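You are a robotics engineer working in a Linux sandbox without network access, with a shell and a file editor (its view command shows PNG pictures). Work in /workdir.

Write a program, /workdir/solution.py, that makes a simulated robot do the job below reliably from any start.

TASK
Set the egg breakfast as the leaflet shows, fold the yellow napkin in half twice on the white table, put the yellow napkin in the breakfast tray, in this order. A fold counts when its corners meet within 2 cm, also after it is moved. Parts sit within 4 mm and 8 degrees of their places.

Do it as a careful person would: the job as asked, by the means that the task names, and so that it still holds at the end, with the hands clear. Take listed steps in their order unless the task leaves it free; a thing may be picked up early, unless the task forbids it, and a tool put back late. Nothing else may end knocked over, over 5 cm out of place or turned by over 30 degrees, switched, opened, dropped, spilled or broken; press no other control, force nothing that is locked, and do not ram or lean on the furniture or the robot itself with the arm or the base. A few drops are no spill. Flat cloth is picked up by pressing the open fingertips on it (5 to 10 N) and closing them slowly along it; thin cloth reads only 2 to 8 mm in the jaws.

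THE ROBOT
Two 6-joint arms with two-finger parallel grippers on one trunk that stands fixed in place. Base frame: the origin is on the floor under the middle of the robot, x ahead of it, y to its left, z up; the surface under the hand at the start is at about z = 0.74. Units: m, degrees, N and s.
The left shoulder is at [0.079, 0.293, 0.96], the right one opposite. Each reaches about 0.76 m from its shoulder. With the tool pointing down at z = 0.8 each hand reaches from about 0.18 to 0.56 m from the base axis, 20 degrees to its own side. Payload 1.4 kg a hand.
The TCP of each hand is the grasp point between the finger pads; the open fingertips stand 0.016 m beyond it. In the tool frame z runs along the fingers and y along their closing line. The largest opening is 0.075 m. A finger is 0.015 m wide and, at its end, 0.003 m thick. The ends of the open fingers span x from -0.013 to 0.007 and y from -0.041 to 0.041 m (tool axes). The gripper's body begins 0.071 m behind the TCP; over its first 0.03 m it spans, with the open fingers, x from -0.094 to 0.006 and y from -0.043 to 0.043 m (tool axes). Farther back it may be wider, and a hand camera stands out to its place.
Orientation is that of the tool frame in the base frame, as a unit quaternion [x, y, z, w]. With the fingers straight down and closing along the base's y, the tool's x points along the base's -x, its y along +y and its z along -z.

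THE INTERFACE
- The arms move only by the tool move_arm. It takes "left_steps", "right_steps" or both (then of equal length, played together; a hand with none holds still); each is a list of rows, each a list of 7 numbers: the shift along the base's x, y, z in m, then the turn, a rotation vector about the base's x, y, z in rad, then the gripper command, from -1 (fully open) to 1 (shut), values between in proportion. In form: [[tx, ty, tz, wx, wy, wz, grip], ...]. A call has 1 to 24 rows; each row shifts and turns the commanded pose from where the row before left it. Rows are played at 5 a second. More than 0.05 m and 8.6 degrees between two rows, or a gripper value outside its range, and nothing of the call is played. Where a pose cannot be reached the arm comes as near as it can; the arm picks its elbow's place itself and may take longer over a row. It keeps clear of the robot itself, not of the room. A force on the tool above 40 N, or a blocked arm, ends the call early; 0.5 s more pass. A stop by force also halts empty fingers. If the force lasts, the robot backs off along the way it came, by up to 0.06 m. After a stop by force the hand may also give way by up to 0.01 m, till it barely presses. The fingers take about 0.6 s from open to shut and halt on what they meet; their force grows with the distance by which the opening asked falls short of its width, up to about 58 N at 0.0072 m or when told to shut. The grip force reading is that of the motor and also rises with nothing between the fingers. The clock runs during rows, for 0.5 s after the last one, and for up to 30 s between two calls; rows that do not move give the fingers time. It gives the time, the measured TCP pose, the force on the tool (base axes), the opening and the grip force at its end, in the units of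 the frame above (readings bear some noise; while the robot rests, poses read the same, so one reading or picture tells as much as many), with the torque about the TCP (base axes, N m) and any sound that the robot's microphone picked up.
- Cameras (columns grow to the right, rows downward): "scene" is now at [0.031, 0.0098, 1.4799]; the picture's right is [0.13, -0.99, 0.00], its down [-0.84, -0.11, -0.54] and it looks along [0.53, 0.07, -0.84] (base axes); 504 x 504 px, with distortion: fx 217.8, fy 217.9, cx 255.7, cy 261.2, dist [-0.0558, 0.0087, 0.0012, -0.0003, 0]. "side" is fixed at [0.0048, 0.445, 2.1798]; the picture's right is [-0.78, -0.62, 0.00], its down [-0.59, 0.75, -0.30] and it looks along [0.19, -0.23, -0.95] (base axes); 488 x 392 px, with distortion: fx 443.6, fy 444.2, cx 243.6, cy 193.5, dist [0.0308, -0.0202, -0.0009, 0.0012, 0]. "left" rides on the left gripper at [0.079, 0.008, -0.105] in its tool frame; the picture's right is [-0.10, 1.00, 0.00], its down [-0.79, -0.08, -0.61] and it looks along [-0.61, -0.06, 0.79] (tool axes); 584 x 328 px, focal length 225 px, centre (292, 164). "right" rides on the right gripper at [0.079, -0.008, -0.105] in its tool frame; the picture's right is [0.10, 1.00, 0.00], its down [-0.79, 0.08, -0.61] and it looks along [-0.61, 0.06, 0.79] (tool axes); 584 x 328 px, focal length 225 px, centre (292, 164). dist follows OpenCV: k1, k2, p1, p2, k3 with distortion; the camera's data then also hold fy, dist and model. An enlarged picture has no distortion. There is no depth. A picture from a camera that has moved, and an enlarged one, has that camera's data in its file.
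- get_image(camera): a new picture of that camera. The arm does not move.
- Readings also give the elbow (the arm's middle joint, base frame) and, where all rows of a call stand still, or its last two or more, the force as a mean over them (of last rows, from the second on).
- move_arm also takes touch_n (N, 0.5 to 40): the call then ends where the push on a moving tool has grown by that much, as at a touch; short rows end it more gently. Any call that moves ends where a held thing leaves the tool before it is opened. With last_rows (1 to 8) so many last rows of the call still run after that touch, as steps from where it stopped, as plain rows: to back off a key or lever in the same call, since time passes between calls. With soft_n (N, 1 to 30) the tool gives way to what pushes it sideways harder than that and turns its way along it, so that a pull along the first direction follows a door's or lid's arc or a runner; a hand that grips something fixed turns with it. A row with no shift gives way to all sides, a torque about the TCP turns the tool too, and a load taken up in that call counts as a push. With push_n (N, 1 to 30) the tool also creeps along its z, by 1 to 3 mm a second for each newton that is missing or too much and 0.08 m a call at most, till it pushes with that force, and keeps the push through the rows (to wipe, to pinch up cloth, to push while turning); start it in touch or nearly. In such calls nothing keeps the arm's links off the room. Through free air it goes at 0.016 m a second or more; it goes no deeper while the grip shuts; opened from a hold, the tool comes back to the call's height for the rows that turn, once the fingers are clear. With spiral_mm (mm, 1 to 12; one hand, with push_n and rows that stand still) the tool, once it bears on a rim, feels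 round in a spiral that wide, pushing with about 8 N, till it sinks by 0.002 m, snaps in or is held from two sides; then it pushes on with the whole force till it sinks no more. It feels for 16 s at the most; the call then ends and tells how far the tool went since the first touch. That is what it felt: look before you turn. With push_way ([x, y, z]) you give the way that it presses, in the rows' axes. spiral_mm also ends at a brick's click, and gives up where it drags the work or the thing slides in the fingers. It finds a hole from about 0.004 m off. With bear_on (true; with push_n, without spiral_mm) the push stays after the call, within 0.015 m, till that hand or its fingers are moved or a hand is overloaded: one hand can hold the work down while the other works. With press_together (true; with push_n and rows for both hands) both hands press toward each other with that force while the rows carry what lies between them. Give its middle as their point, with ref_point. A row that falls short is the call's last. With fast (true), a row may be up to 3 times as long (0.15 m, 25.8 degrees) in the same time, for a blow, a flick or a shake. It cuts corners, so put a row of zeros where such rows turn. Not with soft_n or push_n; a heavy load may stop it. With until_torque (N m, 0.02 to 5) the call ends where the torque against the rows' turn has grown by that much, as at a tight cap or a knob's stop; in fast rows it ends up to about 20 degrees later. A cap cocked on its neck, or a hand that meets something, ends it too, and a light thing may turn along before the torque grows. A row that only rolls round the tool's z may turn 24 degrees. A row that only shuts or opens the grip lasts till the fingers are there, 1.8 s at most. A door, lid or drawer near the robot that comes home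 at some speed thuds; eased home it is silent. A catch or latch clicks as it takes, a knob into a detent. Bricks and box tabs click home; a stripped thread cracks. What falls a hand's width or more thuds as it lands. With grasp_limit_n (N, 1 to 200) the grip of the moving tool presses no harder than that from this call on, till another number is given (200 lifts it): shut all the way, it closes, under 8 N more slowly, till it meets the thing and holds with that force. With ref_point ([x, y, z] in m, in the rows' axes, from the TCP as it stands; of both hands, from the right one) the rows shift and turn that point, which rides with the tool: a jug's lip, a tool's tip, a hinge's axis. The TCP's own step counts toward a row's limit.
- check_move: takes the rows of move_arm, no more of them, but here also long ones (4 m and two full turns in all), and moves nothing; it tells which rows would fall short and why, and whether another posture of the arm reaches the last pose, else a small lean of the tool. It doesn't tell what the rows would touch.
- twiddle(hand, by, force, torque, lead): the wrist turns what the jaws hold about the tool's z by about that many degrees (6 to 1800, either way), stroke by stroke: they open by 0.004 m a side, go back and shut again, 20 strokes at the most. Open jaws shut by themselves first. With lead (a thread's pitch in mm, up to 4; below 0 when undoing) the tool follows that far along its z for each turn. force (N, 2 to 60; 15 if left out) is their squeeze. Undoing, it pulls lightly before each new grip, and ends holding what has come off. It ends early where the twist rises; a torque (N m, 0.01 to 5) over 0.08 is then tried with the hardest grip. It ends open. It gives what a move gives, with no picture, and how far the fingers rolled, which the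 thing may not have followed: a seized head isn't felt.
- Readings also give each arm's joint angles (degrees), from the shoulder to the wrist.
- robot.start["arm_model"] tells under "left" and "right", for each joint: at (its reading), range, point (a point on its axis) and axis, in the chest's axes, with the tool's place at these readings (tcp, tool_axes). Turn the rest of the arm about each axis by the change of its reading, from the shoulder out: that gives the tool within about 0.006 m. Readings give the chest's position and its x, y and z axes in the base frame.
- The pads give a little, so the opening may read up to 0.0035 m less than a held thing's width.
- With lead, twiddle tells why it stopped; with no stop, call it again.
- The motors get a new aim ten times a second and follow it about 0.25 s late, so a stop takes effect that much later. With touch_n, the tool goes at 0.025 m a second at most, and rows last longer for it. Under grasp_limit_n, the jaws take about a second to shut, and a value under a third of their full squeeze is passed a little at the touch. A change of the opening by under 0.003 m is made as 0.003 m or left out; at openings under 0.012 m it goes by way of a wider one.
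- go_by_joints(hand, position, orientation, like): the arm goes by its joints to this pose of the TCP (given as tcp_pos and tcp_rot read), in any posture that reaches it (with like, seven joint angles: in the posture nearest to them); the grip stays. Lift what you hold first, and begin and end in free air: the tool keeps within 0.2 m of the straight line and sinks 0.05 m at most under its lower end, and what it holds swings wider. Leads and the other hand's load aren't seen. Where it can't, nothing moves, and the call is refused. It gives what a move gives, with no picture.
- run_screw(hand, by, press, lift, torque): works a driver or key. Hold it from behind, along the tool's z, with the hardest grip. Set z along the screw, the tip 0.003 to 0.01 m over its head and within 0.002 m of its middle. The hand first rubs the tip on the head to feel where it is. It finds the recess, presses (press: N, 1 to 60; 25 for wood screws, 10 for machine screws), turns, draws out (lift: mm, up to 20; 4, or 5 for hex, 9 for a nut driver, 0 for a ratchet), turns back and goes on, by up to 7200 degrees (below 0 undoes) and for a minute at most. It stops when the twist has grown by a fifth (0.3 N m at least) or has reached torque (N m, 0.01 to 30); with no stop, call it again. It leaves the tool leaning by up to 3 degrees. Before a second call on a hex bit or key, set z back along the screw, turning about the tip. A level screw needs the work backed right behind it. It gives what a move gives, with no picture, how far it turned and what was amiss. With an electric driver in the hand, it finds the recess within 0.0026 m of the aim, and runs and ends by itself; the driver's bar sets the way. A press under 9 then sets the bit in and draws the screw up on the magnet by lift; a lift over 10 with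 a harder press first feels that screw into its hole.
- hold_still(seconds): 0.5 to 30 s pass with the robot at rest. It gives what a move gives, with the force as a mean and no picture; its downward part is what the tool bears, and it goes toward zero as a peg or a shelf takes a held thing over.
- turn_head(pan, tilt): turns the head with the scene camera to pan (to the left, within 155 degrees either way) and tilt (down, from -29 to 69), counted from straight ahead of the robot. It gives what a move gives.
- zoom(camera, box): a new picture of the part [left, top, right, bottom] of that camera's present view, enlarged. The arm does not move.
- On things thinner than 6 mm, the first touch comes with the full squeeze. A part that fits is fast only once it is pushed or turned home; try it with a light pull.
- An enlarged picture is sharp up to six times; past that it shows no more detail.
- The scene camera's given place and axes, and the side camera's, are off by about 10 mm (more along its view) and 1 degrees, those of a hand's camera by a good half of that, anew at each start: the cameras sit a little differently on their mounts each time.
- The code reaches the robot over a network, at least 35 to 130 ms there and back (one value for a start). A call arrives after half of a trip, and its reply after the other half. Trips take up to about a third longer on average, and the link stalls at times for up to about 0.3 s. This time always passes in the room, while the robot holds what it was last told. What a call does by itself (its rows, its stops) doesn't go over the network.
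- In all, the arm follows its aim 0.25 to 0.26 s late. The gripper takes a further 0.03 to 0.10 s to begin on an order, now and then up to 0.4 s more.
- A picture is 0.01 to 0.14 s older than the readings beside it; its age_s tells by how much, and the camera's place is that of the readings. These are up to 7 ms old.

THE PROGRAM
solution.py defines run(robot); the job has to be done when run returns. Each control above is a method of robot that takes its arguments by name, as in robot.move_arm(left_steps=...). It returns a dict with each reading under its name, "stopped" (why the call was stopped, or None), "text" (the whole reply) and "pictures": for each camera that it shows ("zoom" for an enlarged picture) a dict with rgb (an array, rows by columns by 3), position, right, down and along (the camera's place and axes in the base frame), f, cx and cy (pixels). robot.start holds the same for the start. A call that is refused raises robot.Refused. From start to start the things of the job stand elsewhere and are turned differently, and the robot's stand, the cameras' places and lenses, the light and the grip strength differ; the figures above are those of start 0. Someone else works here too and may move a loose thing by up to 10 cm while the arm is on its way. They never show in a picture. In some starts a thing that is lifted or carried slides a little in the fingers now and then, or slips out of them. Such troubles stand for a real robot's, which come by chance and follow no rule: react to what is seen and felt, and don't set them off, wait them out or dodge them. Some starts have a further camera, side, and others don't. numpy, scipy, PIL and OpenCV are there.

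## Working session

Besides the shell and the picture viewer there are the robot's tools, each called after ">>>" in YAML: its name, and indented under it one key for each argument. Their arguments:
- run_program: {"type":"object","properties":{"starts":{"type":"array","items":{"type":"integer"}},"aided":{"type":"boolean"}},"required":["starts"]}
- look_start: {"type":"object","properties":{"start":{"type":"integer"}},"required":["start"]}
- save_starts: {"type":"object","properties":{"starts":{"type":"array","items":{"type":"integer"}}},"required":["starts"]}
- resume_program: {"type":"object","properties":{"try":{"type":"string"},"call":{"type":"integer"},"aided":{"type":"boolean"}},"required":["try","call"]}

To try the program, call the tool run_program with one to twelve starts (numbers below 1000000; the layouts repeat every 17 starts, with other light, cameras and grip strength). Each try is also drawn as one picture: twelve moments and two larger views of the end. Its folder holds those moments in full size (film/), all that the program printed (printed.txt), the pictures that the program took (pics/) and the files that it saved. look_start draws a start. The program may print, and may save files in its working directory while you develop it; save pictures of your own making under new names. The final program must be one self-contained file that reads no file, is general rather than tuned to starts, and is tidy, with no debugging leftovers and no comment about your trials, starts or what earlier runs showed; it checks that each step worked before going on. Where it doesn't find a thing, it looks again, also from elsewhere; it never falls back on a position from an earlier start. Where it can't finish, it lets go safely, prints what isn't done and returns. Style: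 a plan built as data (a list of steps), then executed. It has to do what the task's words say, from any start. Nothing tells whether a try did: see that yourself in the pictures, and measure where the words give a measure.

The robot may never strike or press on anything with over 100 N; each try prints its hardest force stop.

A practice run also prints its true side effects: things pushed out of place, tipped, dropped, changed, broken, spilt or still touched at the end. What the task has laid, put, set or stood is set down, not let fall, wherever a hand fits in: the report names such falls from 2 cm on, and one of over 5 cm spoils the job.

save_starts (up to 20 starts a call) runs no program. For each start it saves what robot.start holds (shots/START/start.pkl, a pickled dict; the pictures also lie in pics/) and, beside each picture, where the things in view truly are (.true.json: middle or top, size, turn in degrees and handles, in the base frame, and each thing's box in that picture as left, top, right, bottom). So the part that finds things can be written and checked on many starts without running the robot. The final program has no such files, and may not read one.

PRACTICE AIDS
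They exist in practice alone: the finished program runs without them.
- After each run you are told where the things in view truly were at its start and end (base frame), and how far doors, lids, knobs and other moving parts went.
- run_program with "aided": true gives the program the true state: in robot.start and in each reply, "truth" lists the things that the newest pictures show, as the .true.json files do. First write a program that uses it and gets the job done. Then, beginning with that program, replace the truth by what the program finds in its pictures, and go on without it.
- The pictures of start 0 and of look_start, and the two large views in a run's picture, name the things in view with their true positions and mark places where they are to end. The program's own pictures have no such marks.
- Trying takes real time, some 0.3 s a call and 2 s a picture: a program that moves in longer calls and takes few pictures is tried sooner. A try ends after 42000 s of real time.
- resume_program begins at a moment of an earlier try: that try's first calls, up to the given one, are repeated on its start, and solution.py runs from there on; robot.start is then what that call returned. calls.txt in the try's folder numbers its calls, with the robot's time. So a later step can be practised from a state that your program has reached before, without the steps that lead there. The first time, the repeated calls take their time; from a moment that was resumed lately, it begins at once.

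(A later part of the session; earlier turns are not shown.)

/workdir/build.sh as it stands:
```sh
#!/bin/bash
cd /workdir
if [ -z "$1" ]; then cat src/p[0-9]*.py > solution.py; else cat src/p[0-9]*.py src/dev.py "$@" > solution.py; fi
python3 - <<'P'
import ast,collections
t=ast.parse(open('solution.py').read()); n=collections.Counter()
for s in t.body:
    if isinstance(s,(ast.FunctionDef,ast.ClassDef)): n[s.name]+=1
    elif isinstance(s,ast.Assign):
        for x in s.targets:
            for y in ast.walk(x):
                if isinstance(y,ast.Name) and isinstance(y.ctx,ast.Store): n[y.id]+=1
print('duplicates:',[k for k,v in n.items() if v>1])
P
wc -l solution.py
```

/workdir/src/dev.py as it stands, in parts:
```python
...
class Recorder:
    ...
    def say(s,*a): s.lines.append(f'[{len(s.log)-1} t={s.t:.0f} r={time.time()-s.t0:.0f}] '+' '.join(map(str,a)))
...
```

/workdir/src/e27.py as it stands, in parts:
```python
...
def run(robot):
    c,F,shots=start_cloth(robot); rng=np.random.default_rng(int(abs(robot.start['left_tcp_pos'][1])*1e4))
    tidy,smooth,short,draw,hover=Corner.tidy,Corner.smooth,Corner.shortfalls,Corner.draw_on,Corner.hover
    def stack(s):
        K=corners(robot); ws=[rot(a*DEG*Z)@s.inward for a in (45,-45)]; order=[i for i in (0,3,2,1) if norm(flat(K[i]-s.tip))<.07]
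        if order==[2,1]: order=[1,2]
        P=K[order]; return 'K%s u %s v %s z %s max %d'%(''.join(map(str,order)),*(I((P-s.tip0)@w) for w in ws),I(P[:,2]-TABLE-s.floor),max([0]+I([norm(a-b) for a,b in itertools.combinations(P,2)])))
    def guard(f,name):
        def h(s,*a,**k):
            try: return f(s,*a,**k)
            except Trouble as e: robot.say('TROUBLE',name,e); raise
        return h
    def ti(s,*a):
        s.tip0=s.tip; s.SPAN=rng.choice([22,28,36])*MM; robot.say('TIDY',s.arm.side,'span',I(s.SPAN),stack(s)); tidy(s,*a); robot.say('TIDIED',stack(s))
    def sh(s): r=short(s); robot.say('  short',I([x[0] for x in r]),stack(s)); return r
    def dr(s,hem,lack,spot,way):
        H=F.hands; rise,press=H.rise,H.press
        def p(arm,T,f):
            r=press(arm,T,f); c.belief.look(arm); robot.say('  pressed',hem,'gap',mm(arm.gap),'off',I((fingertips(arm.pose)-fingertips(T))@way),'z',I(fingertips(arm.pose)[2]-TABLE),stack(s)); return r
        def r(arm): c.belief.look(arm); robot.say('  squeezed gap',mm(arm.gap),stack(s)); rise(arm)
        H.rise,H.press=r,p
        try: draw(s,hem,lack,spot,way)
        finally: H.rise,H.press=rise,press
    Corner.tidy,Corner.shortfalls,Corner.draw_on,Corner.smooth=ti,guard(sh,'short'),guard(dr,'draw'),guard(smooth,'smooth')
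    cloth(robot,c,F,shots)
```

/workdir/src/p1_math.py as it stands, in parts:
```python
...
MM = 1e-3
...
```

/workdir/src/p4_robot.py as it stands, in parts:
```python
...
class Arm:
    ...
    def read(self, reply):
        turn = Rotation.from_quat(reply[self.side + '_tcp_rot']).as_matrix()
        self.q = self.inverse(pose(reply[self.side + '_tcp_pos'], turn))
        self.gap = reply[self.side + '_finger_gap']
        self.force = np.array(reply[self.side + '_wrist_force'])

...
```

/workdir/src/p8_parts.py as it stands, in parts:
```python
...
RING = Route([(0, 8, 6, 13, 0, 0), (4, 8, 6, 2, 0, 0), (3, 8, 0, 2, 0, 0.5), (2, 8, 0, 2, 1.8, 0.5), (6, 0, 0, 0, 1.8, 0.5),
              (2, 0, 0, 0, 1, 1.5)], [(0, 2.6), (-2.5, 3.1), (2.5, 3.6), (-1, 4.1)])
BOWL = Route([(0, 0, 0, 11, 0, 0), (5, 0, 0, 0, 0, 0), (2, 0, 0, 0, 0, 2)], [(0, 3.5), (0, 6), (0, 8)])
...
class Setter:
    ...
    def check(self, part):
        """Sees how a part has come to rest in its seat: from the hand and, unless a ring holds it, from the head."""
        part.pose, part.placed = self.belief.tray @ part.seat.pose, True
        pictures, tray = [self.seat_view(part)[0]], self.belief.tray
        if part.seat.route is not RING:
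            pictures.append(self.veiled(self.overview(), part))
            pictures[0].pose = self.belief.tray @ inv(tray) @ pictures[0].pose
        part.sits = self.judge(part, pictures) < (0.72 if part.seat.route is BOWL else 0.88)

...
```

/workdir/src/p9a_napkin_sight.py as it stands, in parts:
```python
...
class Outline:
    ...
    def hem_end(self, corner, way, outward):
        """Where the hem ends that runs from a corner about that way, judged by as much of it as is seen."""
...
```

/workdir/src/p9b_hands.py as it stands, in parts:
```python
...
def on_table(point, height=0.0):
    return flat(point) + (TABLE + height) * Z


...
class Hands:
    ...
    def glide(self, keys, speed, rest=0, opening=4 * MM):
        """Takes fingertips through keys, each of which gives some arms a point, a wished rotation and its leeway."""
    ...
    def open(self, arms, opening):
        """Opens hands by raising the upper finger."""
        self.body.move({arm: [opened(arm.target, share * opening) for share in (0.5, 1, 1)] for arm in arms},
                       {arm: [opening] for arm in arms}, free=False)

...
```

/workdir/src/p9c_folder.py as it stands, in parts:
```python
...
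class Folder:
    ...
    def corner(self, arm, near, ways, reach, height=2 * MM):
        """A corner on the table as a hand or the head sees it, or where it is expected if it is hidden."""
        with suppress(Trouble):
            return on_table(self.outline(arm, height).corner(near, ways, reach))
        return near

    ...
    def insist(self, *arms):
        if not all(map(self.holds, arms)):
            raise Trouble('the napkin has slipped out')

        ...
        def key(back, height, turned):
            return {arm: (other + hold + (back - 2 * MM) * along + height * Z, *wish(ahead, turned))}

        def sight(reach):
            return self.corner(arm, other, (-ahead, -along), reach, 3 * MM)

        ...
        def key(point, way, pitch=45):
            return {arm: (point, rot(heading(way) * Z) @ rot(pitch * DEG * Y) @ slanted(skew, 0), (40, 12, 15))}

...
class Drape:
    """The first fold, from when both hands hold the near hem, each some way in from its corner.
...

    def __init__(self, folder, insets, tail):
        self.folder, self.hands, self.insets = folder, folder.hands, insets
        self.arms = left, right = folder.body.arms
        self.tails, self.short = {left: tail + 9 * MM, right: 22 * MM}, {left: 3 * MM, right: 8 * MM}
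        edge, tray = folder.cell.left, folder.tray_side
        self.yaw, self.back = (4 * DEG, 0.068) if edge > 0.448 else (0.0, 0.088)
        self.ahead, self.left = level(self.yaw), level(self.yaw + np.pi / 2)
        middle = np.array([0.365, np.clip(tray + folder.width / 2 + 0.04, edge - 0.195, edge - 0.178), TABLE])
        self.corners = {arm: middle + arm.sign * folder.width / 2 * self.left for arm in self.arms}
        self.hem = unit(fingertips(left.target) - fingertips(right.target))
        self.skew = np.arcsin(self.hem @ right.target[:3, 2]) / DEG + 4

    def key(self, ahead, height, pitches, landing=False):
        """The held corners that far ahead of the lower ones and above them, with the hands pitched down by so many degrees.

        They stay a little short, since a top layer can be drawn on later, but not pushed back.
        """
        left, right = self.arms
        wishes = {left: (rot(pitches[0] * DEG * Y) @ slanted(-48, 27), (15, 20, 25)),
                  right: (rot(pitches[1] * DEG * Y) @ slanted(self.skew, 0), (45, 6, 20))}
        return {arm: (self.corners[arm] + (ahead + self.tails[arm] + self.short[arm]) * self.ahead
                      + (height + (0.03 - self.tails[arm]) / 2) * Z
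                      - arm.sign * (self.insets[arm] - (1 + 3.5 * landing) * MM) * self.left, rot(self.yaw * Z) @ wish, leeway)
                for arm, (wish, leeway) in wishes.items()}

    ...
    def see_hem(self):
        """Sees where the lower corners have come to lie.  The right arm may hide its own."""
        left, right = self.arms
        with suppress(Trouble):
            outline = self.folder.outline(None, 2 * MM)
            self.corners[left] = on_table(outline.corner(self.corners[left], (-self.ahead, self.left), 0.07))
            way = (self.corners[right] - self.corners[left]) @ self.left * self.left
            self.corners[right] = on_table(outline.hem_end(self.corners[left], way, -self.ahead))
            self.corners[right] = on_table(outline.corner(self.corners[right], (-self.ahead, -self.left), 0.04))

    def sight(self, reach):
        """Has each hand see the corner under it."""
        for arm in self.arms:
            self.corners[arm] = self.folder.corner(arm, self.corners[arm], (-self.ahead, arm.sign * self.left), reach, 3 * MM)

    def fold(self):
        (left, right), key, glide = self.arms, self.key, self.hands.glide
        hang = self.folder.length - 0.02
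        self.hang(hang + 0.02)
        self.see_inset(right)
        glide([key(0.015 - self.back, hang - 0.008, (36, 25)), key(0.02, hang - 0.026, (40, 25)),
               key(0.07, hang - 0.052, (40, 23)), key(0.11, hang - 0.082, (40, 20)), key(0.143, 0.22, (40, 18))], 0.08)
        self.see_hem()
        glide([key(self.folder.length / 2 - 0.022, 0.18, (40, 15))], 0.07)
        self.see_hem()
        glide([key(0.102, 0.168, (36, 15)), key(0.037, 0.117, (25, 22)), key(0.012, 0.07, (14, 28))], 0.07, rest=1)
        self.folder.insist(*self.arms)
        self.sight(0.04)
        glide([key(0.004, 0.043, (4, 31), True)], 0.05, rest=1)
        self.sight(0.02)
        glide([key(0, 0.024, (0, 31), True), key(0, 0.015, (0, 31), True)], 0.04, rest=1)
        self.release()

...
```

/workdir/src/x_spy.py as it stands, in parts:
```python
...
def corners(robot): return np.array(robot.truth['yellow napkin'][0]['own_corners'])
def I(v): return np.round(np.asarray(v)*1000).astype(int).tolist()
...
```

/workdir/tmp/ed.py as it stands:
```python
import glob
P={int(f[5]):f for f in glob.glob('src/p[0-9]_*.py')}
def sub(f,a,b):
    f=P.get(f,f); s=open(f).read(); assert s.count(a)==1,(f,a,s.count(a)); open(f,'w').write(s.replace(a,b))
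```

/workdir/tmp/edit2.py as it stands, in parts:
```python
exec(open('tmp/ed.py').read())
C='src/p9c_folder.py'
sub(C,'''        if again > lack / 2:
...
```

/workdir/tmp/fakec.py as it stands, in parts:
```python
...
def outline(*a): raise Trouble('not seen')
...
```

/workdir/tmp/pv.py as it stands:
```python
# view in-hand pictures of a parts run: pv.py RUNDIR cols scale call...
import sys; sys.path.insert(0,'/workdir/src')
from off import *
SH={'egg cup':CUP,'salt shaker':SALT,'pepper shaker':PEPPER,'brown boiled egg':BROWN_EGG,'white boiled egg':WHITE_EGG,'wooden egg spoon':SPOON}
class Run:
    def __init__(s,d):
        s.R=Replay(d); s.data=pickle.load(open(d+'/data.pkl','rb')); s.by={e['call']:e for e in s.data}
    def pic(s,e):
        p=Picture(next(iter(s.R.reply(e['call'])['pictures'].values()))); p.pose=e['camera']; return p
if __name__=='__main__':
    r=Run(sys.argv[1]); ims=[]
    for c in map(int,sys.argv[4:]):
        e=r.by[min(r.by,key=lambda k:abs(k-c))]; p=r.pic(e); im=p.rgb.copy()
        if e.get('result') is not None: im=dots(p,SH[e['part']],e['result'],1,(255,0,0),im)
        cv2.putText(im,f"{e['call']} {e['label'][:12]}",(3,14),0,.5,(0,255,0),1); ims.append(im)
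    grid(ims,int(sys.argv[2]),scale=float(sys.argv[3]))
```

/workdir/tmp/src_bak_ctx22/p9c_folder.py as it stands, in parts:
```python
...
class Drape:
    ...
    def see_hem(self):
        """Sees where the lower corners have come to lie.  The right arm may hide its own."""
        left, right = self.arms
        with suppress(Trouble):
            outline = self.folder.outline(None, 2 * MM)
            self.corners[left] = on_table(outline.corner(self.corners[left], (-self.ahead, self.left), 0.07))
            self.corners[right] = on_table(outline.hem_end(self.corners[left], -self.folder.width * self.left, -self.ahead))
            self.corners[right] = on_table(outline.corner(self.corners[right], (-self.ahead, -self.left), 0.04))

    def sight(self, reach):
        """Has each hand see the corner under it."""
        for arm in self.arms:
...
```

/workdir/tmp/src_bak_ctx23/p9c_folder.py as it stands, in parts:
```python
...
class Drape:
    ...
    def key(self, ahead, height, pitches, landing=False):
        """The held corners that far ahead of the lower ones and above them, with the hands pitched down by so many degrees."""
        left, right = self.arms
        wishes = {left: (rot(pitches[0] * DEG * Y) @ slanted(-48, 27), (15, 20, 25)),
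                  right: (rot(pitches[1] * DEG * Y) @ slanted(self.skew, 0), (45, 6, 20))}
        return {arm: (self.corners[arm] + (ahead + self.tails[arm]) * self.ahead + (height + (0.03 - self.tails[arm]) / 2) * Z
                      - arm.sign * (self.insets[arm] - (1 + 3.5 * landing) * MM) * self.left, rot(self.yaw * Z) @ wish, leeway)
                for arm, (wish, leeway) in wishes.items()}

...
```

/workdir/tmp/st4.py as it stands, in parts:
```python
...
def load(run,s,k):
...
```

```bash
cd /workdir; cp -r src tmp/src_bak_ctx24; cat > tmp/ed1.py <<'P'
exec(open('tmp/ed.py').read())
F='src/p9c_folder.py'
sub(F,'''        self.tails, self.short = {left: tail + 9 * MM, right: 22 * MM}, {left: 3 * MM, right: 8 * MM}
''','''        self.tails = {left: tail + 9 * MM, right: 24 * MM}
''')
sub(F,'''        """The held corners that far ahead of the lower ones and above them, with the hands pitched down by so many degrees.

        They stay a little short, since a top layer can be drawn on later, but not pushed back.
        """
''','''        """The held corners that far ahead of the lower ones and above them, with the hands pitched down by so many degrees."""
''')
sub(F,"(ahead + self.tails[arm] + self.short[arm])","(ahead + self.tails[arm])")
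sub(F,'''            way = (self.corners[right] - self.corners[left]) @ self.left * self.left
            self.corners[right] = on_table(outline.hem_end(self.corners[left], way, -self.ahead))
            self.corners[right] = on_table(outline.corner(self.corners[right], (-self.ahead, -self.left), 0.04))
''','''            self.corners[right] = on_table(outline.hem_end(self.corners[left], -self.folder.width * self.left, -self.ahead))
            seen = on_table(outline.corner(self.corners[right], (-self.ahead, -self.left), 0.04))
            if (seen - self.corners[right]) @ self.left < 0.016:
                self.corners[right] = seen
''')
sub(F,'''        glide([key(0.102, 0.168, (36, 15)), key(0.037, 0.117, (25, 22)), key(0.012, 0.07, (14, 28))], 0.07, rest=1)
        self.folder.insist(*self.arms)
        self.sight(0.04)
        glide([key(0.004, 0.043, (4, 31), True)], 0.05, rest=1)
        self.sight(0.02)
        glide([key(0, 0.024, (0, 31), True), key(0, 0.015, (0, 31), True)], 0.04, rest=1)
''','''        s = self.SLACK
        glide([key(0.102 + 0.6 * s, 0.168 - 0.3 * s, (36, 15)), key(0.037 + s, 0.114, (25, 22)), key(0.012 + 0.93 * s, 0.07, (14, 28))], 0.07, rest=1)
        self.folder.insist(*self.arms)
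        self.sight(0.045)
        glide([key(0.004 + 0.65 * s, 0.043, (4, 31), True)], 0.05, rest=1)
        self.sight(0.02)
        glide([key(0.3 * s, 0.024, (0, 31), True), key(0, 0.015, (0, 31), True)], 0.04, rest=1)
''')
sub(F,'''    def __init__(self, folder, insets, tail):
''','''    SLACK = 0.03

    def __init__(self, folder, insets, tail):
''')
sub(8,"< (0.72 if part.seat.route is BOWL else 0.88)","< (0.88 if part.seat.route is RING else 0.75)")
P
python3 tmp/ed1.py; python3 - <<'P'
s=open('/workdir/src/e27.py').read()
s=s.replace("    tidy,smooth,short","    Drape.SLACK=[20,32,44][int(abs(robot.start['left_tcp_pos'][1])*1e4+.5)%3]*MM; robot.say('SLACK',I(Drape.SLACK))\n    tidy,smooth,short",1).replace("s.SPAN=rng.choice([22,28,36])*MM; ","")
open('/workdir/src/e28.py','w').write(s)
P
python3 - <<'P'
import pickle,glob
for s in range(0,17):
    try:
        d=pickle.load(open(f'/workdir/shots/{s}/start.pkl','rb')); print(s,d['left_tcp_pos'],end=' | ')
    except Exception as e: print(s,'none',end=' | ')
P
./build.sh src/x_spy.py src/e28.py; python3 tmp/fakec.py src/e28.py 1 5 14 2>&1 | grep -E "==|J[0-9]|TROUBLE|ENDED|Error|SLACK" | cut -c1-150 | head -30
```

```text
0 [0.3534, 0.1739, 0.9573] | 1 [0.3233, 0.0893, 0.9574] | 2 [0.2723, 0.0328, 0.9577] | 3 [0.306, 0.1291, 0.9567] | 4 [0.3214, 0.0866, 0.9576] | 5 [0.3222, 0.0849, 0.9579] | 6 [0.2745, 0.0027, 0.9584] | 7 [0.2678, 0.0481, 0.9964] | 8 [0.3061, 0.1347, 0.9563] | 9 [0.268, 0.0593, 0.9571] | 10 [0.2725, -0.0129, 0.9584] | 11 [0.2638, 0.0554, 0.9569] | 12 [0.2669, 0.0549, 0.9573] | 13 [0.3242, 0.0862, 0.9581] | 14 [0.3127, 0.1171, 0.9588] | 15 [0.2641, 0.0678, 1.0025] | 16 [0.2732, 0.022, 0.9578] | duplicates: []
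2893 solution.py
== 1 24 s
[2 t=7 r=0] SLACK 44
== 5 21 s
[2 t=6 r=0] SLACK 20
== 14 20 s
[2 t=6 r=0] SLACK 32
```

>>> run_program:
  starts: [273,275,276,277,278,279,280,281,282,283,285,286]
  aided: true

```text
start 273: the program ran to its end; ended at 494 s after 313 calls; force stops 0; side effects: none; picture: runs/037_start273/film.png
truly, at the start (base frame, m): breakfast tray middle [0.444, -0.028, 0.751], turned -95.0 degrees; egg cup middle [0.431, -0.229, 0.765], turned -87.0 degrees; brown boiled egg middle [0.509, -0.293, 0.776], turned -87.0 degrees; egg cup middle [0.434, -0.297, 0.765], turned -87.0 degrees; white boiled egg middle [0.424, -0.413, 0.768], turned 34.0 degrees; salt shaker middle [0.58, -0.22, 0.772], turned -87.0 degrees; pepper shaker middle [0.584, -0.288, 0.772], turned -87.0 degrees; wooden egg spoon middle [0.353, -0.268, 0.756], turned -87.0 degrees; yellow napkin middle [0.444, 0.319, 0.742], its own corners [[0.623, 0.143, 0.74], [0.624, 0.496, 0.74], [0.264, 0.493, 0.74], [0.263, 0.144, 0.74]], 100% lying open; white table top [0.596, -0.19, 0.74], turned 90.0 degrees; breakfast tray top [0.387, -0.024, 0.746], turned -95.0 degrees; egg cup tray middle [0.457, -0.261, 0.748], turned -87.0 degrees
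truly, at the end (base frame, m): breakfast tray middle [0.444, -0.028, 0.751], turned -95.0 degrees; egg cup middle [0.431, -0.229, 0.765], turned -87.0 degrees; brown boiled egg middle [0.509, -0.293, 0.776], turned -87.0 degrees; egg cup middle [0.434, -0.297, 0.765], turned -87.0 degrees; white boiled egg middle [0.424, -0.413, 0.768], turned 34.0 degrees; salt shaker middle [0.58, -0.22, 0.772], turned -87.0 degrees; pepper shaker middle [0.584, -0.288, 0.772], turned -87.0 degrees; wooden egg spoon middle [0.353, -0.268, 0.756], turned -87.0 degrees; yellow napkin middle [0.399, -0.023, 0.755], its own corners [[0.337, 0.064, 0.746], [0.336, 0.054, 0.75], [0.328, 0.042, 0.749], [0.327, 0.057, 0.749]], 24% lying open; white table top [0.596, -0.19, 0.74], turned 90.0 degrees; breakfast tray top [0.387, -0.024, 0.746], turned -95.0 degrees

start 275: the program ran to its end; ended at 436 s after 259 calls; force stops 0; side effects: none; picture: runs/037_start275/film.png
truly, at the start (base frame, m): breakfast tray middle [0.502, -0.083, 0.751], turned -82.0 degrees; egg cup middle [0.483, -0.276, 0.765], turned -90.0 degrees; brown boiled egg middle [0.47, -0.344, 0.772], turned -161.0 degrees; egg cup middle [0.489, -0.45, 0.761], turned -88.0 degrees; white boiled egg middle [0.558, -0.276, 0.776], turned -90.0 degrees; salt shaker middle [0.633, -0.276, 0.772], turned -90.0 degrees; pepper shaker middle [0.633, -0.344, 0.772], turned -90.0 degrees; wooden egg spoon middle [0.403, -0.311, 0.756], turned -90.0 degrees; yellow napkin middle [0.484, 0.279, 0.742], its own corners [[0.669, 0.109, 0.74], [0.657, 0.463, 0.74], [0.298, 0.447, 0.74], [0.309, 0.098, 0.74]], 100% lying open; white table top [0.646, -0.24, 0.74], turned 90.0 degrees; breakfast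 tray top [0.445, -0.091, 0.746], turned -82.0 degrees; egg cup tray middle [0.508, -0.31, 0.748], turned -90.0 degrees
truly, at the end (base frame, m): breakfast tray middle [0.502, -0.083, 0.751], turned -82.0 degrees; egg cup middle [0.483, -0.276, 0.765], turned -90.0 degrees; brown boiled egg middle [0.47, -0.344, 0.772], turned -161.0 degrees; egg cup middle [0.489, -0.45, 0.761], turned -88.0 degrees; white boiled egg middle [0.558, -0.276, 0.776], turned -90.0 degrees; salt shaker middle [0.633, -0.276, 0.772], turned -90.0 degrees; pepper shaker middle [0.633, -0.344, 0.772], turned -90.0 degrees; wooden egg spoon middle [0.403, -0.311, 0.756], turned -90.0 degrees; yellow napkin middle [0.453, -0.087, 0.752], its own corners [[0.37, -0.026, 0.748], [0.372, -0.022, 0.747], [0.371, -0.032, 0.749], [0.371, -0.034, 0.749]], 24% lying open; white table top [0.646, -0.24, 0.74], turned 90.0 degrees; breakfast tray top [0.445, -0.091, 0.746], turned -82.0 degrees

start 276: the program ran to its end; ended at 454 s after 278 calls; force stops 0; side effects: none; picture: runs/037_start276/film.png
truly, at the start (base frame, m): breakfast tray middle [0.393, -0.063, 0.751], turned -92.0 degrees; egg cup middle [0.384, -0.296, 0.765], turned 29.0 degrees; brown boiled egg middle [0.45, -0.438, 0.768], turned 110.0 degrees; egg cup middle [0.37, -0.422, 0.761], turned -35.0 degrees; white boiled egg middle [0.461, -0.27, 0.776], turned -88.0 degrees; salt shaker middle [0.536, -0.268, 0.772], turned -88.0 degrees; pepper shaker middle [0.537, -0.336, 0.772], turned -88.0 degrees; wooden egg spoon middle [0.307, -0.308, 0.756], turned -88.0 degrees; yellow napkin middle [0.409, 0.259, 0.742], its own corners [[0.607, 0.105, 0.74], [0.567, 0.456, 0.74], [0.21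, 0.412, 0.74], [0.249, 0.065, 0.74]], 100% lying open; white table top [0.546, -0.24, 0.74], turned 90.0 degrees; breakfast tray top [0.336, -0.061, 0.746], turned -92.0 degrees; egg cup tray middle [0.412, -0.305, 0.748], turned -88.0 degrees
truly, at the end (base frame, m): breakfast tray middle [0.392, -0.068, 0.751], turned -91.0 degrees; egg cup middle [0.384, -0.296, 0.765], turned 29.0 degrees; brown boiled egg middle [0.45, -0.438, 0.768], turned 110.0 degrees; egg cup middle [0.37, -0.422, 0.761], turned -35.0 degrees; white boiled egg middle [0.461, -0.27, 0.776], turned -88.0 degrees; salt shaker middle [0.536, -0.268, 0.772], turned -88.0 degrees; pepper shaker middle [0.537, -0.336, 0.772], turned -88.0 degrees; wooden egg spoon middle [0.307, -0.308, 0.756], turned -88.0 degrees; yellow napkin middle [0.326, -0.059, 0.753], its own corners [[0.254, 0.018, 0.747], [0.269, 0.019, 0.757], [0.262, 0.016, 0.75], [0.259, 0.023, 0.749]], 23% lying open; white table top [0.546, -0.24, 0.74], turned 90.0 degrees; breakfast tray top [0.335, -0.067, 0.746], turned -91.0 degrees
truly, parts that move: door lever turns from 0 (shut) to 40 (open) degrees: -0 at the start, -0 to -0 on the way, -0 at the end

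start 277: the program ran to its end; ended at 464 s after 279 calls; force stops 0; side effects: none; picture: runs/037_start277/film.png
truly, at the start (base frame, m): breakfast tray middle [0.479, -0.115, 0.751], turned -90.0 degrees; egg cup middle [0.425, -0.315, 0.765], turned -91.0 degrees; brown boiled egg middle [0.51, -0.504, 0.768], turned 26.0 degrees; egg cup middle [0.423, -0.383, 0.765], turned -91.0 degrees; white boiled egg middle [0.5, -0.317, 0.776], turned -91.0 degrees; salt shaker middle [0.575, -0.319, 0.772], turned -91.0 degrees; pepper shaker middle [0.573, -0.387, 0.772], turned -91.0 degrees; wooden egg spoon middle [0.344, -0.348, 0.756], turned -91.0 degrees; yellow napkin middle [0.443, 0.202, 0.742], its own corners [[0.612, 0.016, 0.74], [0.632, 0.369, 0.74], [0.273, 0.386, 0.74], [0.252, 0.038, 0.74]], 100% lying open; white table top [0.596, -0.29, 0.74], turned 90.0 degrees; breakfast tray top [0.421, -0.115, 0.746], turned -90.0 degrees; egg cup tray middle [0.449, -0.35, 0.748], turned -91.0 degrees
truly, at the end (base frame, m): breakfast tray middle [0.479, -0.115, 0.751], turned -90.0 degrees; egg cup middle [0.425, -0.315, 0.765], turned -91.0 degrees; brown boiled egg middle [0.51, -0.504, 0.768], turned 26.0 degrees; egg cup middle [0.423, -0.383, 0.765], turned -91.0 degrees; white boiled egg middle [0.5, -0.317, 0.776], turned -91.0 degrees; salt shaker middle [0.575, -0.319, 0.772], turned -91.0 degrees; pepper shaker middle [0.573, -0.387, 0.772], turned -91.0 degrees; wooden egg spoon middle [0.344, -0.348, 0.756], turned -91.0 degrees; yellow napkin middle [0.425, -0.114, 0.752], its own corners [[0.349, -0.038, 0.746], [0.349, -0.043, 0.749], [0.344, -0.045, 0.747], [0.346, -0.039, 0.746]], 23% lying open; white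 table top [0.596, -0.29, 0.74], turned 90.0 degrees; breakfast tray top [0.421, -0.115, 0.746], turned -90.0 degrees

start 278: the program ran to its end; ended at 468 s after 288 calls; force stops 0; side effects: none; picture: runs/037_start278/film.png
truly, at the start (base frame, m): breakfast tray middle [0.467, -0.162, 0.751], turned -89.0 degrees; egg cup middle [0.482, -0.537, 0.761], turned -26.0 degrees; brown boiled egg middle [0.508, -0.444, 0.776], turned -90.0 degrees; egg cup middle [0.407, -0.39, 0.765], turned 98.0 degrees; white boiled egg middle [0.407, -0.529, 0.768], turned 108.0 degrees; salt shaker middle [0.583, -0.376, 0.772], turned -90.0 degrees; pepper shaker middle [0.583, -0.444, 0.772], turned -90.0 degrees; wooden egg spoon middle [0.353, -0.41, 0.756], turned -90.0 degrees; yellow napkin middle [0.442, 0.173, 0.742], its own corners [[0.633, 0.011, 0.74], [0.608, 0.363, 0.74], [0.25, 0.334, 0.74], [0.274, -0.014, 0.74]], 100% lying open; white table top [0.596, -0.34, 0.74], turned 90.0 degrees; breakfast tray top [0.409, -0.162, 0.746], turned -89.0 degrees; egg cup tray middle [0.458, -0.41, 0.748], turned -90.0 degrees
truly, at the end (base frame, m): breakfast tray middle [0.467, -0.162, 0.751], turned -89.0 degrees; egg cup middle [0.482, -0.537, 0.761], turned -26.0 degrees; brown boiled egg middle [0.508, -0.444, 0.776], turned -90.0 degrees; egg cup middle [0.407, -0.39, 0.765], turned 98.0 degrees; white boiled egg middle [0.407, -0.529, 0.768], turned 108.0 degrees; salt shaker middle [0.583, -0.376, 0.772], turned -90.0 degrees; pepper shaker middle [0.583, -0.444, 0.772], turned -90.0 degrees; wooden egg spoon middle [0.353, -0.41, 0.756], turned -90.0 degrees; yellow napkin middle [0.421, -0.161, 0.753], its own corners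 [[0.346, -0.08, 0.746], [0.356, -0.091, 0.747], [0.352, -0.099, 0.747], [0.344, -0.093, 0.747]], 24% lying open; white table top [0.596, -0.34, 0.74], turned 90.0 degrees; breakfast tray top [0.409, -0.162, 0.746], turned -89.0 degrees; egg cup tray middle [0.458, -0.41, 0.748], turned -90.0 degrees

start 279: the program ran to its end; ended at 468 s after 298 calls; force stops 0; side effects: none; picture: runs/037_start279/film.png
truly, at the start (base frame, m): breakfast tray middle [0.455, -0.119, 0.751], turned -85.0 degrees; egg cup middle [0.497, -0.467, 0.761], turned 11.0 degrees; brown boiled egg middle [0.508, -0.394, 0.776], turned -90.0 degrees; egg cup middle [0.425, -0.366, 0.765], turned 97.0 degrees; white boiled egg middle [0.508, -0.326, 0.776], turned -90.0 degrees; salt shaker middle [0.583, -0.326, 0.772], turned -90.0 degrees; pepper shaker middle [0.583, -0.394, 0.772], turned -90.0 degrees; wooden egg spoon middle [0.353, -0.361, 0.756], turned -90.0 degrees; yellow napkin middle [0.462, 0.224, 0.742], its own corners [[0.63, 0.038, 0.74], [0.651, 0.391, 0.74], [0.292, 0.408, 0.74], [0.271, 0.06, 0.74]], 100% lying open; white table top [0.596, -0.29, 0.74], turned 90.0 degrees; breakfast tray top [0.398, -0.124, 0.746], turned -85.0 degrees; egg cup tray middle [0.458, -0.36, 0.748], turned -90.0 degrees
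truly, at the end (base frame, m): breakfast tray middle [0.455, -0.119, 0.751], turned -85.0 degrees; egg cup middle [0.497, -0.467, 0.761], turned 11.0 degrees; brown boiled egg middle [0.508, -0.394, 0.776], turned -90.0 degrees; egg cup middle [0.425, -0.366, 0.765], turned 97.0 degrees; white boiled egg middle [0.508, -0.326, 0.776], turned -90.0 degrees; salt shaker middle [0.583, -0.326, 0.772], turned -90.0 degrees; pepper shaker middle [0.583, -0.394, 0.772], turned -90.0 degrees; wooden egg spoon middle [0.353, -0.361, 0.756], turned -90.0 degrees; yellow napkin middle [0.401, -0.123, 0.753], its own corners [[0.314, -0.05, 0.746], [0.315, -0.055, 0.748], [0.316, -0.059, 0.748], [0.317, -0.058, 0.747]], 24% lying open; white table top [0.596, -0.29, 0.74], turned 90.0 degrees; breakfast tray top [0.398, -0.124, 0.746], turned -85.0 degrees

start 280: the program ran to its end; ended at 160 s after 111 calls; force stops 0; side effects: none; picture: runs/037_start280/film.png
truly, at the start (base frame, m): breakfast tray middle [0.491, -0.028, 0.751], turned -94.0 degrees; egg cup middle [0.415, -0.246, 0.765], turned -81.0 degrees; brown boiled egg middle [0.512, -0.378, 0.763], turned 29.0 degrees; egg cup middle [0.426, -0.313, 0.765], turned -81.0 degrees; white boiled egg middle [0.49, -0.235, 0.776], turned -81.0 degrees; salt shaker middle [0.564, -0.223, 0.772], turned -81.0 degrees; pepper shaker middle [0.574, -0.291, 0.772], turned -81.0 degrees; wooden egg spoon middle [0.342, -0.292, 0.756], turned -81.0 degrees; yellow napkin middle [0.48, 0.325, 0.742], its own corners [[0.667, 0.157, 0.74], [0.652, 0.51, 0.74], [0.292, 0.491, 0.74], [0.307, 0.142, 0.74]], 100% lying open; white table top [0.596, -0.19, 0.74], turned 90.0 degrees; breakfast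 tray top [0.434, -0.025, 0.746], turned -94.0 degrees; egg cup tray middle [0.445, -0.276, 0.748], turned -81.0 degrees
truly, at the end (base frame, m): breakfast tray middle [0.491, -0.028, 0.751], turned -94.0 degrees; egg cup middle [0.415, -0.246, 0.765], turned -81.0 degrees; brown boiled egg middle [0.512, -0.378, 0.763], turned 29.0 degrees; egg cup middle [0.426, -0.313, 0.765], turned -81.0 degrees; white boiled egg middle [0.49, -0.235, 0.776], turned -81.0 degrees; salt shaker middle [0.564, -0.223, 0.772], turned -81.0 degrees; pepper shaker middle [0.574, -0.291, 0.772], turned -81.0 degrees; wooden egg spoon middle [0.342, -0.292, 0.756], turned -81.0 degrees; yellow napkin middle [0.331, 0.41, 0.752], its own corners [[0.348, 0.218, 0.743], [0.384, 0.539, 0.735], [0.469, 0.538, 0.733], [0.383, 0.304, 0.745]], 37% lying open; white table top [0.596, -0.19, 0.74], turned 90.0 degrees; breakfast tray top [0.434, -0.025, 0.746], turned -94.0 degrees
ended: the napkin is not to be seen

start 281: the program ran to its end; ended at 455 s after 301 calls; force stops 0; side effects: none; picture: runs/037_start281/film.png
truly, at the start (base frame, m): breakfast tray middle [0.526, -0.123, 0.751], turned -92.0 degrees; egg cup middle [0.513, -0.317, 0.765], turned -172.0 degrees; brown boiled egg middle [0.451, -0.481, 0.768], turned -64.0 degrees; egg cup middle [0.496, -0.393, 0.765], turned -89.0 degrees; white boiled egg middle [0.549, -0.484, 0.768], turned -4.0 degrees; salt shaker middle [0.645, -0.323, 0.772], turned -89.0 degrees; pepper shaker middle [0.646, -0.391, 0.772], turned -89.0 degrees; wooden egg spoon middle [0.416, -0.36, 0.756], turned -89.0 degrees; yellow napkin middle [0.529, 0.217, 0.742], its own corners [[0.695, 0.029,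 0.74], [0.72, 0.382, 0.74], [0.361, 0.403, 0.74], [0.336, 0.055, 0.74]], 100% lying open; white table top [0.646, -0.29, 0.74], turned 90.0 degrees; breakfast tray top [0.469, -0.121, 0.746], turned -92.0 degrees; egg cup tray middle [0.521, -0.359, 0.748], turned -89.0 degrees
truly, at the end (base frame, m): breakfast tray middle [0.526, -0.123, 0.751], turned -92.0 degrees; egg cup middle [0.513, -0.317, 0.765], turned -172.0 degrees; brown boiled egg middle [0.451, -0.481, 0.768], turned -64.0 degrees; egg cup middle [0.496, -0.393, 0.765], turned -89.0 degrees; white boiled egg middle [0.549, -0.484, 0.768], turned -4.0 degrees; salt shaker middle [0.645, -0.323, 0.772], turned -89.0 degrees; pepper shaker middle [0.646, -0.391, 0.772], turned -89.0 degrees; wooden egg spoon middle [0.416, -0.36, 0.756], turned -89.0 degrees; yellow napkin middle [0.478, -0.121, 0.753], its own corners [[0.401, -0.039, 0.746], [0.416, -0.042, 0.749], [0.393, -0.066, 0.75], [0.403, -0.043, 0.747]], 25% lying open; white table top [0.646, -0.29, 0.74], turned 90.0 degrees; breakfast tray top [0.469, -0.121, 0.746], turned -92.0 degrees

start 282: the program ran to its end; ended at 417 s after 244 calls; force stops 0; side effects: none; picture: runs/037_start282/film.png
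truly, at the start (base frame, m): breakfast tray middle [0.525, -0.217, 0.751], turned -93.0 degrees; egg cup middle [0.482, -0.416, 0.765], turned -89.0 degrees; brown boiled egg middle [0.56, -0.587, 0.768], turned 35.0 degrees; egg cup middle [0.452, -0.602, 0.761], turned 121.0 degrees; white boiled egg middle [0.512, -0.475, 0.772], turned -4.0 degrees; salt shaker middle [0.632, -0.412, 0.772], turned -89.0 degrees; pepper shaker middle [0.634, -0.48, 0.772], turned -89.0 degrees; wooden egg spoon middle [0.403, -0.453, 0.756], turned -89.0 degrees; yellow napkin middle [0.523, 0.123, 0.742], its own corners [[0.702, -0.053, 0.74], [0.703, 0.3, 0.74], [0.343, 0.298, 0.74], [0.341, -0.052, 0.74]], 100% lying open; white table top [0.646, -0.39, 0.74], turned 90.0 degrees; breakfast tray top [0.467, -0.214, 0.746], turned -93.0 degrees; egg cup tray middle [0.508, -0.45, 0.748], turned -89.0 degrees
truly, at the end (base frame, m): breakfast tray middle [0.525, -0.217, 0.751], turned -93.0 degrees; egg cup middle [0.482, -0.416, 0.765], turned -89.0 degrees; brown boiled egg middle [0.56, -0.587, 0.768], turned 35.0 degrees; egg cup middle [0.452, -0.602, 0.761], turned 121.0 degrees; white boiled egg middle [0.512, -0.475, 0.772], turned -4.0 degrees; salt shaker middle [0.632, -0.412, 0.772], turned -89.0 degrees; pepper shaker middle [0.634, -0.48, 0.772], turned -89.0 degrees; wooden egg spoon middle [0.403, -0.453, 0.756], turned -89.0 degrees; yellow napkin middle [0.474, -0.223, 0.752], its own corners [[0.396, -0.14, 0.746], [0.409, -0.132, 0.747], [0.401, -0.145, 0.748], [0.396, -0.144, 0.748]], 25% lying open; white table top [0.646, -0.39, 0.74], turned 90.0 degrees; breakfast tray top [0.467, -0.214, 0.746], turned -93.0 degrees

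start 283: the program ran to its end; ended at 400 s after 231 calls; force stops 0; side effects: none; picture: runs/037_start283/film.png
truly, at the start (base frame, m): breakfast tray middle [0.406, -0.057, 0.751], turned -89.0 degrees; egg cup middle [0.394, -0.274, 0.765], turned 153.0 degrees; brown boiled egg middle [0.356, -0.457, 0.768], turned 4.0 degrees; egg cup middle [0.39, -0.349, 0.765], turned -87.0 degrees; white boiled egg middle [0.427, -0.465, 0.768], turned 31.0 degrees; salt shaker middle [0.536, -0.274, 0.772], turned -87.0 degrees; pepper shaker middle [0.54, -0.342, 0.772], turned -87.0 degrees; wooden egg spoon middle [0.308, -0.32, 0.756], turned -87.0 degrees; yellow napkin middle [0.393, 0.259, 0.742], its own corners [[0.582, 0.094, 0.74], [0.562, 0.447, 0.74], [0.203, 0.422, 0.74], [0.223, 0.074, 0.74]], 100% lying open; white table top [0.546, -0.24, 0.74], turned 90.0 degrees; breakfast tray top [0.349, -0.058, 0.746], turned -89.0 degrees; egg cup tray middle [0.413, -0.314, 0.748], turned -87.0 degrees
truly, at the end (base frame, m): breakfast tray middle [0.406, -0.057, 0.751], turned -89.0 degrees; egg cup middle [0.394, -0.274, 0.765], turned 153.0 degrees; brown boiled egg middle [0.356, -0.457, 0.768], turned 4.0 degrees; egg cup middle [0.39, -0.349, 0.765], turned -87.0 degrees; white boiled egg middle [0.427, -0.465, 0.768], turned 31.0 degrees; salt shaker middle [0.536, -0.274, 0.772], turned -87.0 degrees; pepper shaker middle [0.54, -0.342, 0.772], turned -87.0 degrees; wooden egg spoon middle [0.308, -0.32, 0.756], turned -87.0 degrees; yellow napkin middle [0.344, -0.04, 0.752], its own corners [[0.26, 0.021, 0.748], [0.27, 0.026, 0.752], [0.27, 0.027, 0.749], [0.258, 0.027, 0.748]], 22% lying open; white table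 top [0.546, -0.24, 0.74], turned 90.0 degrees; breakfast tray top [0.349, -0.058, 0.746], turned -89.0 degrees
truly, parts that move: door lever turns from 0 (shut) to 40 (open) degrees: -0 at the start, -0 to -0 on the way, -0 at the end

start 285: the program ran to its end; ended at 487 s after 294 calls; force stops 0; side effects: none; picture: runs/037_start285/film.png
truly, at the start (base frame, m): breakfast tray middle [0.41, -0.108, 0.751], turned 92.0 degrees; egg cup middle [0.356, -0.319, 0.765], turned -115.0 degrees; brown boiled egg middle [0.384, -0.514, 0.768], turned 157.0 degrees; egg cup middle [0.456, -0.465, 0.761], turned 6.0 degrees; white boiled egg middle [0.454, -0.322, 0.776], turned -92.0 degrees; salt shaker middle [0.529, -0.324, 0.772], turned -92.0 degrees; pepper shaker middle [0.527, -0.392, 0.772], turned -92.0 degrees; wooden egg spoon middle [0.298, -0.351, 0.756], turned -92.0 degrees; yellow napkin middle [0.421, 0.199, 0.742], its own corners [[0.6, 0.023, 0.74], [0.601, 0.376, 0.74], [0.24, 0.373, 0.74], [0.24, 0.024, 0.74]], 100% lying open; white table top [0.546, -0.29, 0.74], turned 90.0 degrees; breakfast tray top [0.467, -0.106, 0.746], turned 92.0 degrees; egg cup tray middle [0.403, -0.354, 0.748], turned -92.0 degrees
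truly, at the end (base frame, m): breakfast tray middle [0.41, -0.108, 0.751], turned 92.0 degrees; egg cup middle [0.356, -0.319, 0.765], turned -115.0 degrees; brown boiled egg middle [0.384, -0.514, 0.768], turned 157.0 degrees; egg cup middle [0.456, -0.465, 0.761], turned 6.0 degrees; white boiled egg middle [0.454, -0.322, 0.776], turned -92.0 degrees; salt shaker middle [0.529, -0.324, 0.772], turned -92.0 degrees; pepper shaker middle [0.527, -0.392, 0.772], turned -92.0 degrees; wooden egg spoon middle [0.298, -0.351, 0.756], turned -92.0 degrees; yellow napkin middle [0.462, -0.105, 0.757], its own corners [[0.377, -0.033, 0.746], [0.384, -0.037, 0.749], [0.397, -0.023, 0.753], [0.368, -0.117, 0.746]], 23% lying open; white table top [0.546, -0.29, 0.74], turned 90.0 degrees; breakfast tray top [0.467, -0.106, 0.746], turned 92.0 degrees; egg cup tray middle [0.403, -0.354, 0.748], turned -92.0 degrees

start 286: the program ran to its end; ended at 515 s after 317 calls; force stops 1, the hardest at 47 N; side effects: none; picture: runs/037_start286/film.png
truly, at the start (base frame, m): breakfast tray middle [0.477, -0.071, 0.751], turned 92.0 degrees; egg cup middle [0.405, -0.352, 0.765], turned 90.0 degrees; brown boiled egg middle [0.398, -0.307, 0.765], turned 53.0 degrees; egg cup middle [0.5, -0.441, 0.761], turned 12.0 degrees; white boiled egg middle [0.428, -0.456, 0.768], turned -26.0 degrees; salt shaker middle [0.583, -0.276, 0.772], turned -90.0 degrees; pepper shaker middle [0.583, -0.344, 0.772], turned -90.0 degrees; wooden egg spoon middle [0.353, -0.311, 0.756], turned -90.0 degrees; yellow napkin middle [0.471, 0.249, 0.742], its own corners [[0.65, 0.073, 0.74], [0.651, 0.426, 0.74], [0.29, 0.423, 0.74], [0.29, 0.074, 0.74]],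 100% lying open; white table top [0.596, -0.24, 0.74], turned 90.0 degrees; breakfast tray top [0.535, -0.069, 0.746], turned 92.0 degrees; egg cup tray middle [0.458, -0.31, 0.748], turned -90.0 degrees
truly, at the end (base frame, m): breakfast tray middle [0.477, -0.071, 0.751], turned 92.0 degrees; egg cup middle [0.405, -0.352, 0.765], turned 90.0 degrees; brown boiled egg middle [0.398, -0.307, 0.765], turned 53.0 degrees; egg cup middle [0.5, -0.441, 0.761], turned 12.0 degrees; white boiled egg middle [0.428, -0.456, 0.768], turned -26.0 degrees; salt shaker middle [0.583, -0.276, 0.772], turned -90.0 degrees; pepper shaker middle [0.583, -0.344, 0.772], turned -90.0 degrees; wooden egg spoon middle [0.353, -0.311, 0.756], turned -90.0 degrees; yellow napkin middle [0.534, -0.054, 0.759], its own corners [[0.464, -0.002, 0.746], [0.469, 0.003, 0.751], [0.455, -0.005, 0.749], [0.469, -0.008, 0.749]], 21% lying open; white table top [0.596, -0.24, 0.74], turned 90.0 degrees; breakfast tray top [0.535, -0.069, 0.746], turned 92.0 degrees
```

```bash
cd /workdir
python3 tmp/k14.py 037 2>&1 | cut -c1-120; for d in runs/037_start*; do echo -n "${d##*start} "; grep -E "SLACK|release 1 \[|FOLD 1|FOLD 2|IN tray|TROUBLE|!!" $d/log.txt | sed -E 's/^\[[^]]*\] *//; s/\[\[[0-9, -]*\], \[[0-9, -]*\], \[[0-9, -]*\], \[[0-9, -]*\]\]//; s/ [LR]\[.*//; s/, /,/g; s/\[\[.*\]\] max//; s/[23]-[01]://g' | cut -c1-70 | tr '\n' '|'; echo; done
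```

```text
037 273 R 186,178,175,183 L 183,181,185,184 efftail 15,24 e 21,13 lowmove -11,-3
037 275 R 180,180,182,184 L 181,186,184,185 efftail 20,26 e 7,8 lowmove 0,-1
037 276 R 181,181,177,177 L 180,185,184,184 efftail 30,28 e -5,5 lowmove -12,2
037 277 R 179,178,177,177 L 183,183,183,183 efftail 27,20 e 9,10 lowmove -12,1
037 278 R 202,182,180,181 L 189,181,176,175 efftail 23,18 e 8,9 lowmove -5,3
037 279 R 178,181,181,181 L 179,179,184,184 efftail 25,22 e 3,14 lowmove -1,-4
037 280 R 124,106,95,5 L 165,135,129,68 efftail -69,-164 e 35,85 lowmove -51,50
037 281 R 186,181,182,183 L 179,179,181,182 efftail 20,14 e 11,29 lowmove -5,-15
037 282 R 178,177,181,182 L 177,177,178,179 efftail 21,27 e 4,11 lowmove -4,-7
037 283 R 184,182,180,175 L 170,171,172,174 efftail 34,30 e -4,2 lowmove 1,-1
037 285 R 195,192,182,177 L 152,150,146,146 efftail 21,31 e 59,-40 lowmove -11,35
037 286 R 136,136,116,115 L 125,125,128,133 efftail 5,25 e -2,15 lowmove 0,-12
[167.29 169.08  14.33   8.42  12.17  13.42  19.83  27.33] [28.15 20.99 26.09 52.2  17.69 26.6  38.   16.42]
[[ 0.87  0.69  1.    0.96 -0.42 -0.81  0.92  0.61]
 [ 0.77  0.56  0.96  1.   -0.37 -0.84  0.92  0.61]]
273 SLACK 20|release 1  [21,-1,3] [13,2,6]|FOLD 1  [11,-4,1] [10,1,0] |FOLD 2   26 |IN tray   24 |
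275 SLACK 20|release 1  [7,7,6] [8,-6,2]|FOLD 1  [7,5,1] [8,-6,1] |FOLD 2   16 |IN tray   12 |
276 SLACK 20|release 1  [-5,3,0] [5,0,1]|TROUBLE short the napkin's stripes are not to be seen|FOLD 1  [-5,2,0] [-2,-3,0] |FOLD 2   8 |IN tray   18 |
277 SLACK 32|release 1  [9,-2,7] [10,-2,5]|FOLD 1  [4,-3,4] [6,2,0] |FOLD 2   14 |IN tray   9 |
278 SLACK 32|release 1  [8,5,1] [9,-6,1]|FOLD 1  [7,4,1] [7,-6,1] |FOLD 2   15 |IN tray   20 |
279 SLACK 20|release 1  [3,7,2] [14,-4,1]|FOLD 1  [2,6,3] [9,-2,1] |FOLD 2   7 |IN tray   9 |
280 SLACK 44|!! move_arm right hand out of reach,approached as far as the arm can: |!! move_arm right hand out of reach,approached as far as the arm can: |!! move_arm right hand out of reach,approached as far as the arm can: |!! move_arm right hand out of reach,approached as far as the arm can: |!! move_arm right hand out of reach,approached as far as the arm can: |!! move_arm right hand out of reach,approached as far as the arm can: |!! move_arm left hand out of reach,approached as far as the arm can: r|release 1  [35,86,2] [85,-1,-2]|!! move_arm left hand out of reach,approached as far as the arm can: r|!! move_arm right hand out of reach,approached as far as the arm can: |TROUBLE survey the napkin is not to be seen|
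281 SLACK 44|release 1  [11,7,1] [29,2,1]|FOLD 1  [3,5,1] [16,8,4] |FOLD 2   27 |IN tray   33 |
282 SLACK 20|release 1  [4,4,2] [11,-4,1]|TROUBLE short the napkin's stripes are not to be seen|FOLD 1  [4,4,2] [11,-4,7] |FOLD 2   18 |IN tray   18 |
283 SLACK 20|release 1  [-4,1,4] [2,-6,6]|FOLD 1  [-6,0,0] [-5,-7,6] |FOLD 2   10 |IN tray   13 |
285 SLACK 32|release 1  [59,6,1] [-40,-13,7]|FOLD 1  [67,-7,0] [-26,-16,0] |FOLD 2   89 |IN tray   99 |
286 SLACK 44|release 1  [-2,-3,18] [15,-3,13]|TROUBLE short the napkin's stripes are not to be seen|FOLD 1  [-4,-9,15] [6,-1,3] |FOLD 2   18 |!! move_arm stopped in row 8 (left hand): the force on the tool passed|IN tray   16 |
```

```bash
cd /workdir; for s in 280 285 286 273; do echo == $s; grep -E "hang 0|fold [0-4] |hem err|sight (left|right)" runs/037_start$s/log.txt | head -12 | sed -E 's/^\[[^]]*\] *//; s/, /,/g; s/ 3-0.*\]  ?L/ L/; s/g1\.[0-9]//g' | cut -c1-110 | paste -sd'|' | sed 's/sight //g; s/moved/m/g'; done; python3 tmp/lab.py 037 0.5 5 "hang 0,fold 0,fold 1,fold 2,fold 4" 280 285 286 273
```

```text
== 280
hang 0 [[377,159,34],[327,481,35],[305,475,378],[320,150,342]]  L[326,465,358] R[333,178,350]|fold 0 [[372,156,20],[331,477,16],[319,481,359],[322,151,330]]  L[338,470,339] R[335,180,336]|hem err [18,20] [9,-3]|fold 1 [[399,178,0],[334,474,0],[335,487,320],[336,153,286]]  L[353,477,299] R[350,183,296]|hem err [19,23] [-22,-27]|fold 2 [[406,175,1],[313,474,7],[300,492,291],[305,154,261]]  L[318,478,271] R[322,182,274]|left HIDDEN m [0,0] err [40,22]|right  m [-14,19] err [-43,-4]|fold 3 [[412,175,1],[313,472,7],[288,493,271],[300,156,260]]  L[308,479,252] R[314,185,266]|left HIDDEN m [0,0] err [40,24]|right HIDDEN m [0,0] err [-49,-4]|fold 4 [[409,175,2],[313,472,8],[285,492,270],[297,156,247]]  L[305,479,251] R[314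,184,259]
== 285
hang 0 [[336,77,37],[317,373,32],[289,392,375],[273,58,343]]  L[308,382,359] R[301,88,361]|fold 0 [[423,57,0],[410,350,0],[528,407,237],[508,63,215]]  L[539,386,220] R[533,96,234]|hem err [-49,53] [-59,-7]|fold 1 [[425,57,0],[413,361,0],[547,408,196],[521,62,166]]  L[557,387,178] R[545,95,186]|hem err [-1,-2] [46,-55]|fold 2 [[419,23,0],[456,356,0],[472,360,80],[502,42,53]] L[483,336,68] R[536,49,76]|left HIDDEN m [0,0] err [-44,3]|right HIDDEN m [0,0] err [52,-21]|fold 3 [[420,23,0],[457,357,0],[451,362,49],[488,41,26]] L[464,338,39] R[519,49,51]|left HIDDEN m [0,0] err [-45,2]|right HIDDEN m [0,0] err [-17,-39]|fold 4 [[419,20,0],[448,364,0],[425,361,20],[484,56,4]] L[439,338,12] R[494,50,22]
== 286
hang 0 [[401,152,0],[310,453,16],[295,423,361],[343,105,333]]  L[315,415,342] R[330,129,341]|fold 0 [[454,106,0],[415,435,0],[511,446,237],[556,110,217]]  L[525,431,217] R[540,137,223]|hem err [-24,-10] [-24,-20]|fold 1 [[453,101,0],[413,434,0],[553,433,200],[617,101,182]]  L[570,420,181] R[598,127,187]|hem err [-16,-11] [-32,-13]|fold 2 [[453,100,0],[413,434,0],[473,437,89],[512,98,71]] L[482,412,71] R[496,128,79]|left  m [14,2] err [-2,-8]|right  m [13,9] err [-19,-4]|fold 3 [[453,100,0],[413,434,0],[456,438,54],[504,98,42]] L[474,418,44] R[489,129,50]|left  m [-1,1] err [-3,-7]|right  m [1,1] err [-18,-2]|fold 4 [[454,101,0],[407,435,0],[422,435,23],[466,95,13]] L[441,416,15] R[456,127,19]
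== 273
hang 0 [[409,169,50],[337,482,32],[297,471,375],[315,150,354]]  L[317,470,359] R[330,180,362]|fold 0 [[423,143,0],[386,486,0],[511,497,241],[530,152,221]]  L[527,485,223] R[542,185,225]|hem err [6,-7] [-6,-10]|fold 1 [[430,129,0],[400,477,0],[564,484,200],[588,137,185]]  L[581,472,182] R[597,173,189]|hem err [7,-7] [9,-5]|fold 2 [[430,127,0],[404,476,0],[454,475,81],[480,119,67]] L[468,454,69] R[492,156,71]|left  m [-5,1] err [-2,-5]|right  m [-9,11] err [1,8]|fold 3 [[430,127,0],[403,476,0],[435,480,52],[459,125,44]] L[451,459,42] R[471,163,48]|left  m [-1,-1] err [-2,-5]|right  m [1,0] err [2,9]|fold 4 [[430,127,0],[397,474,0],[418,478,24],[449,124,24]] L[434,457,16] R[455,163,21]
```

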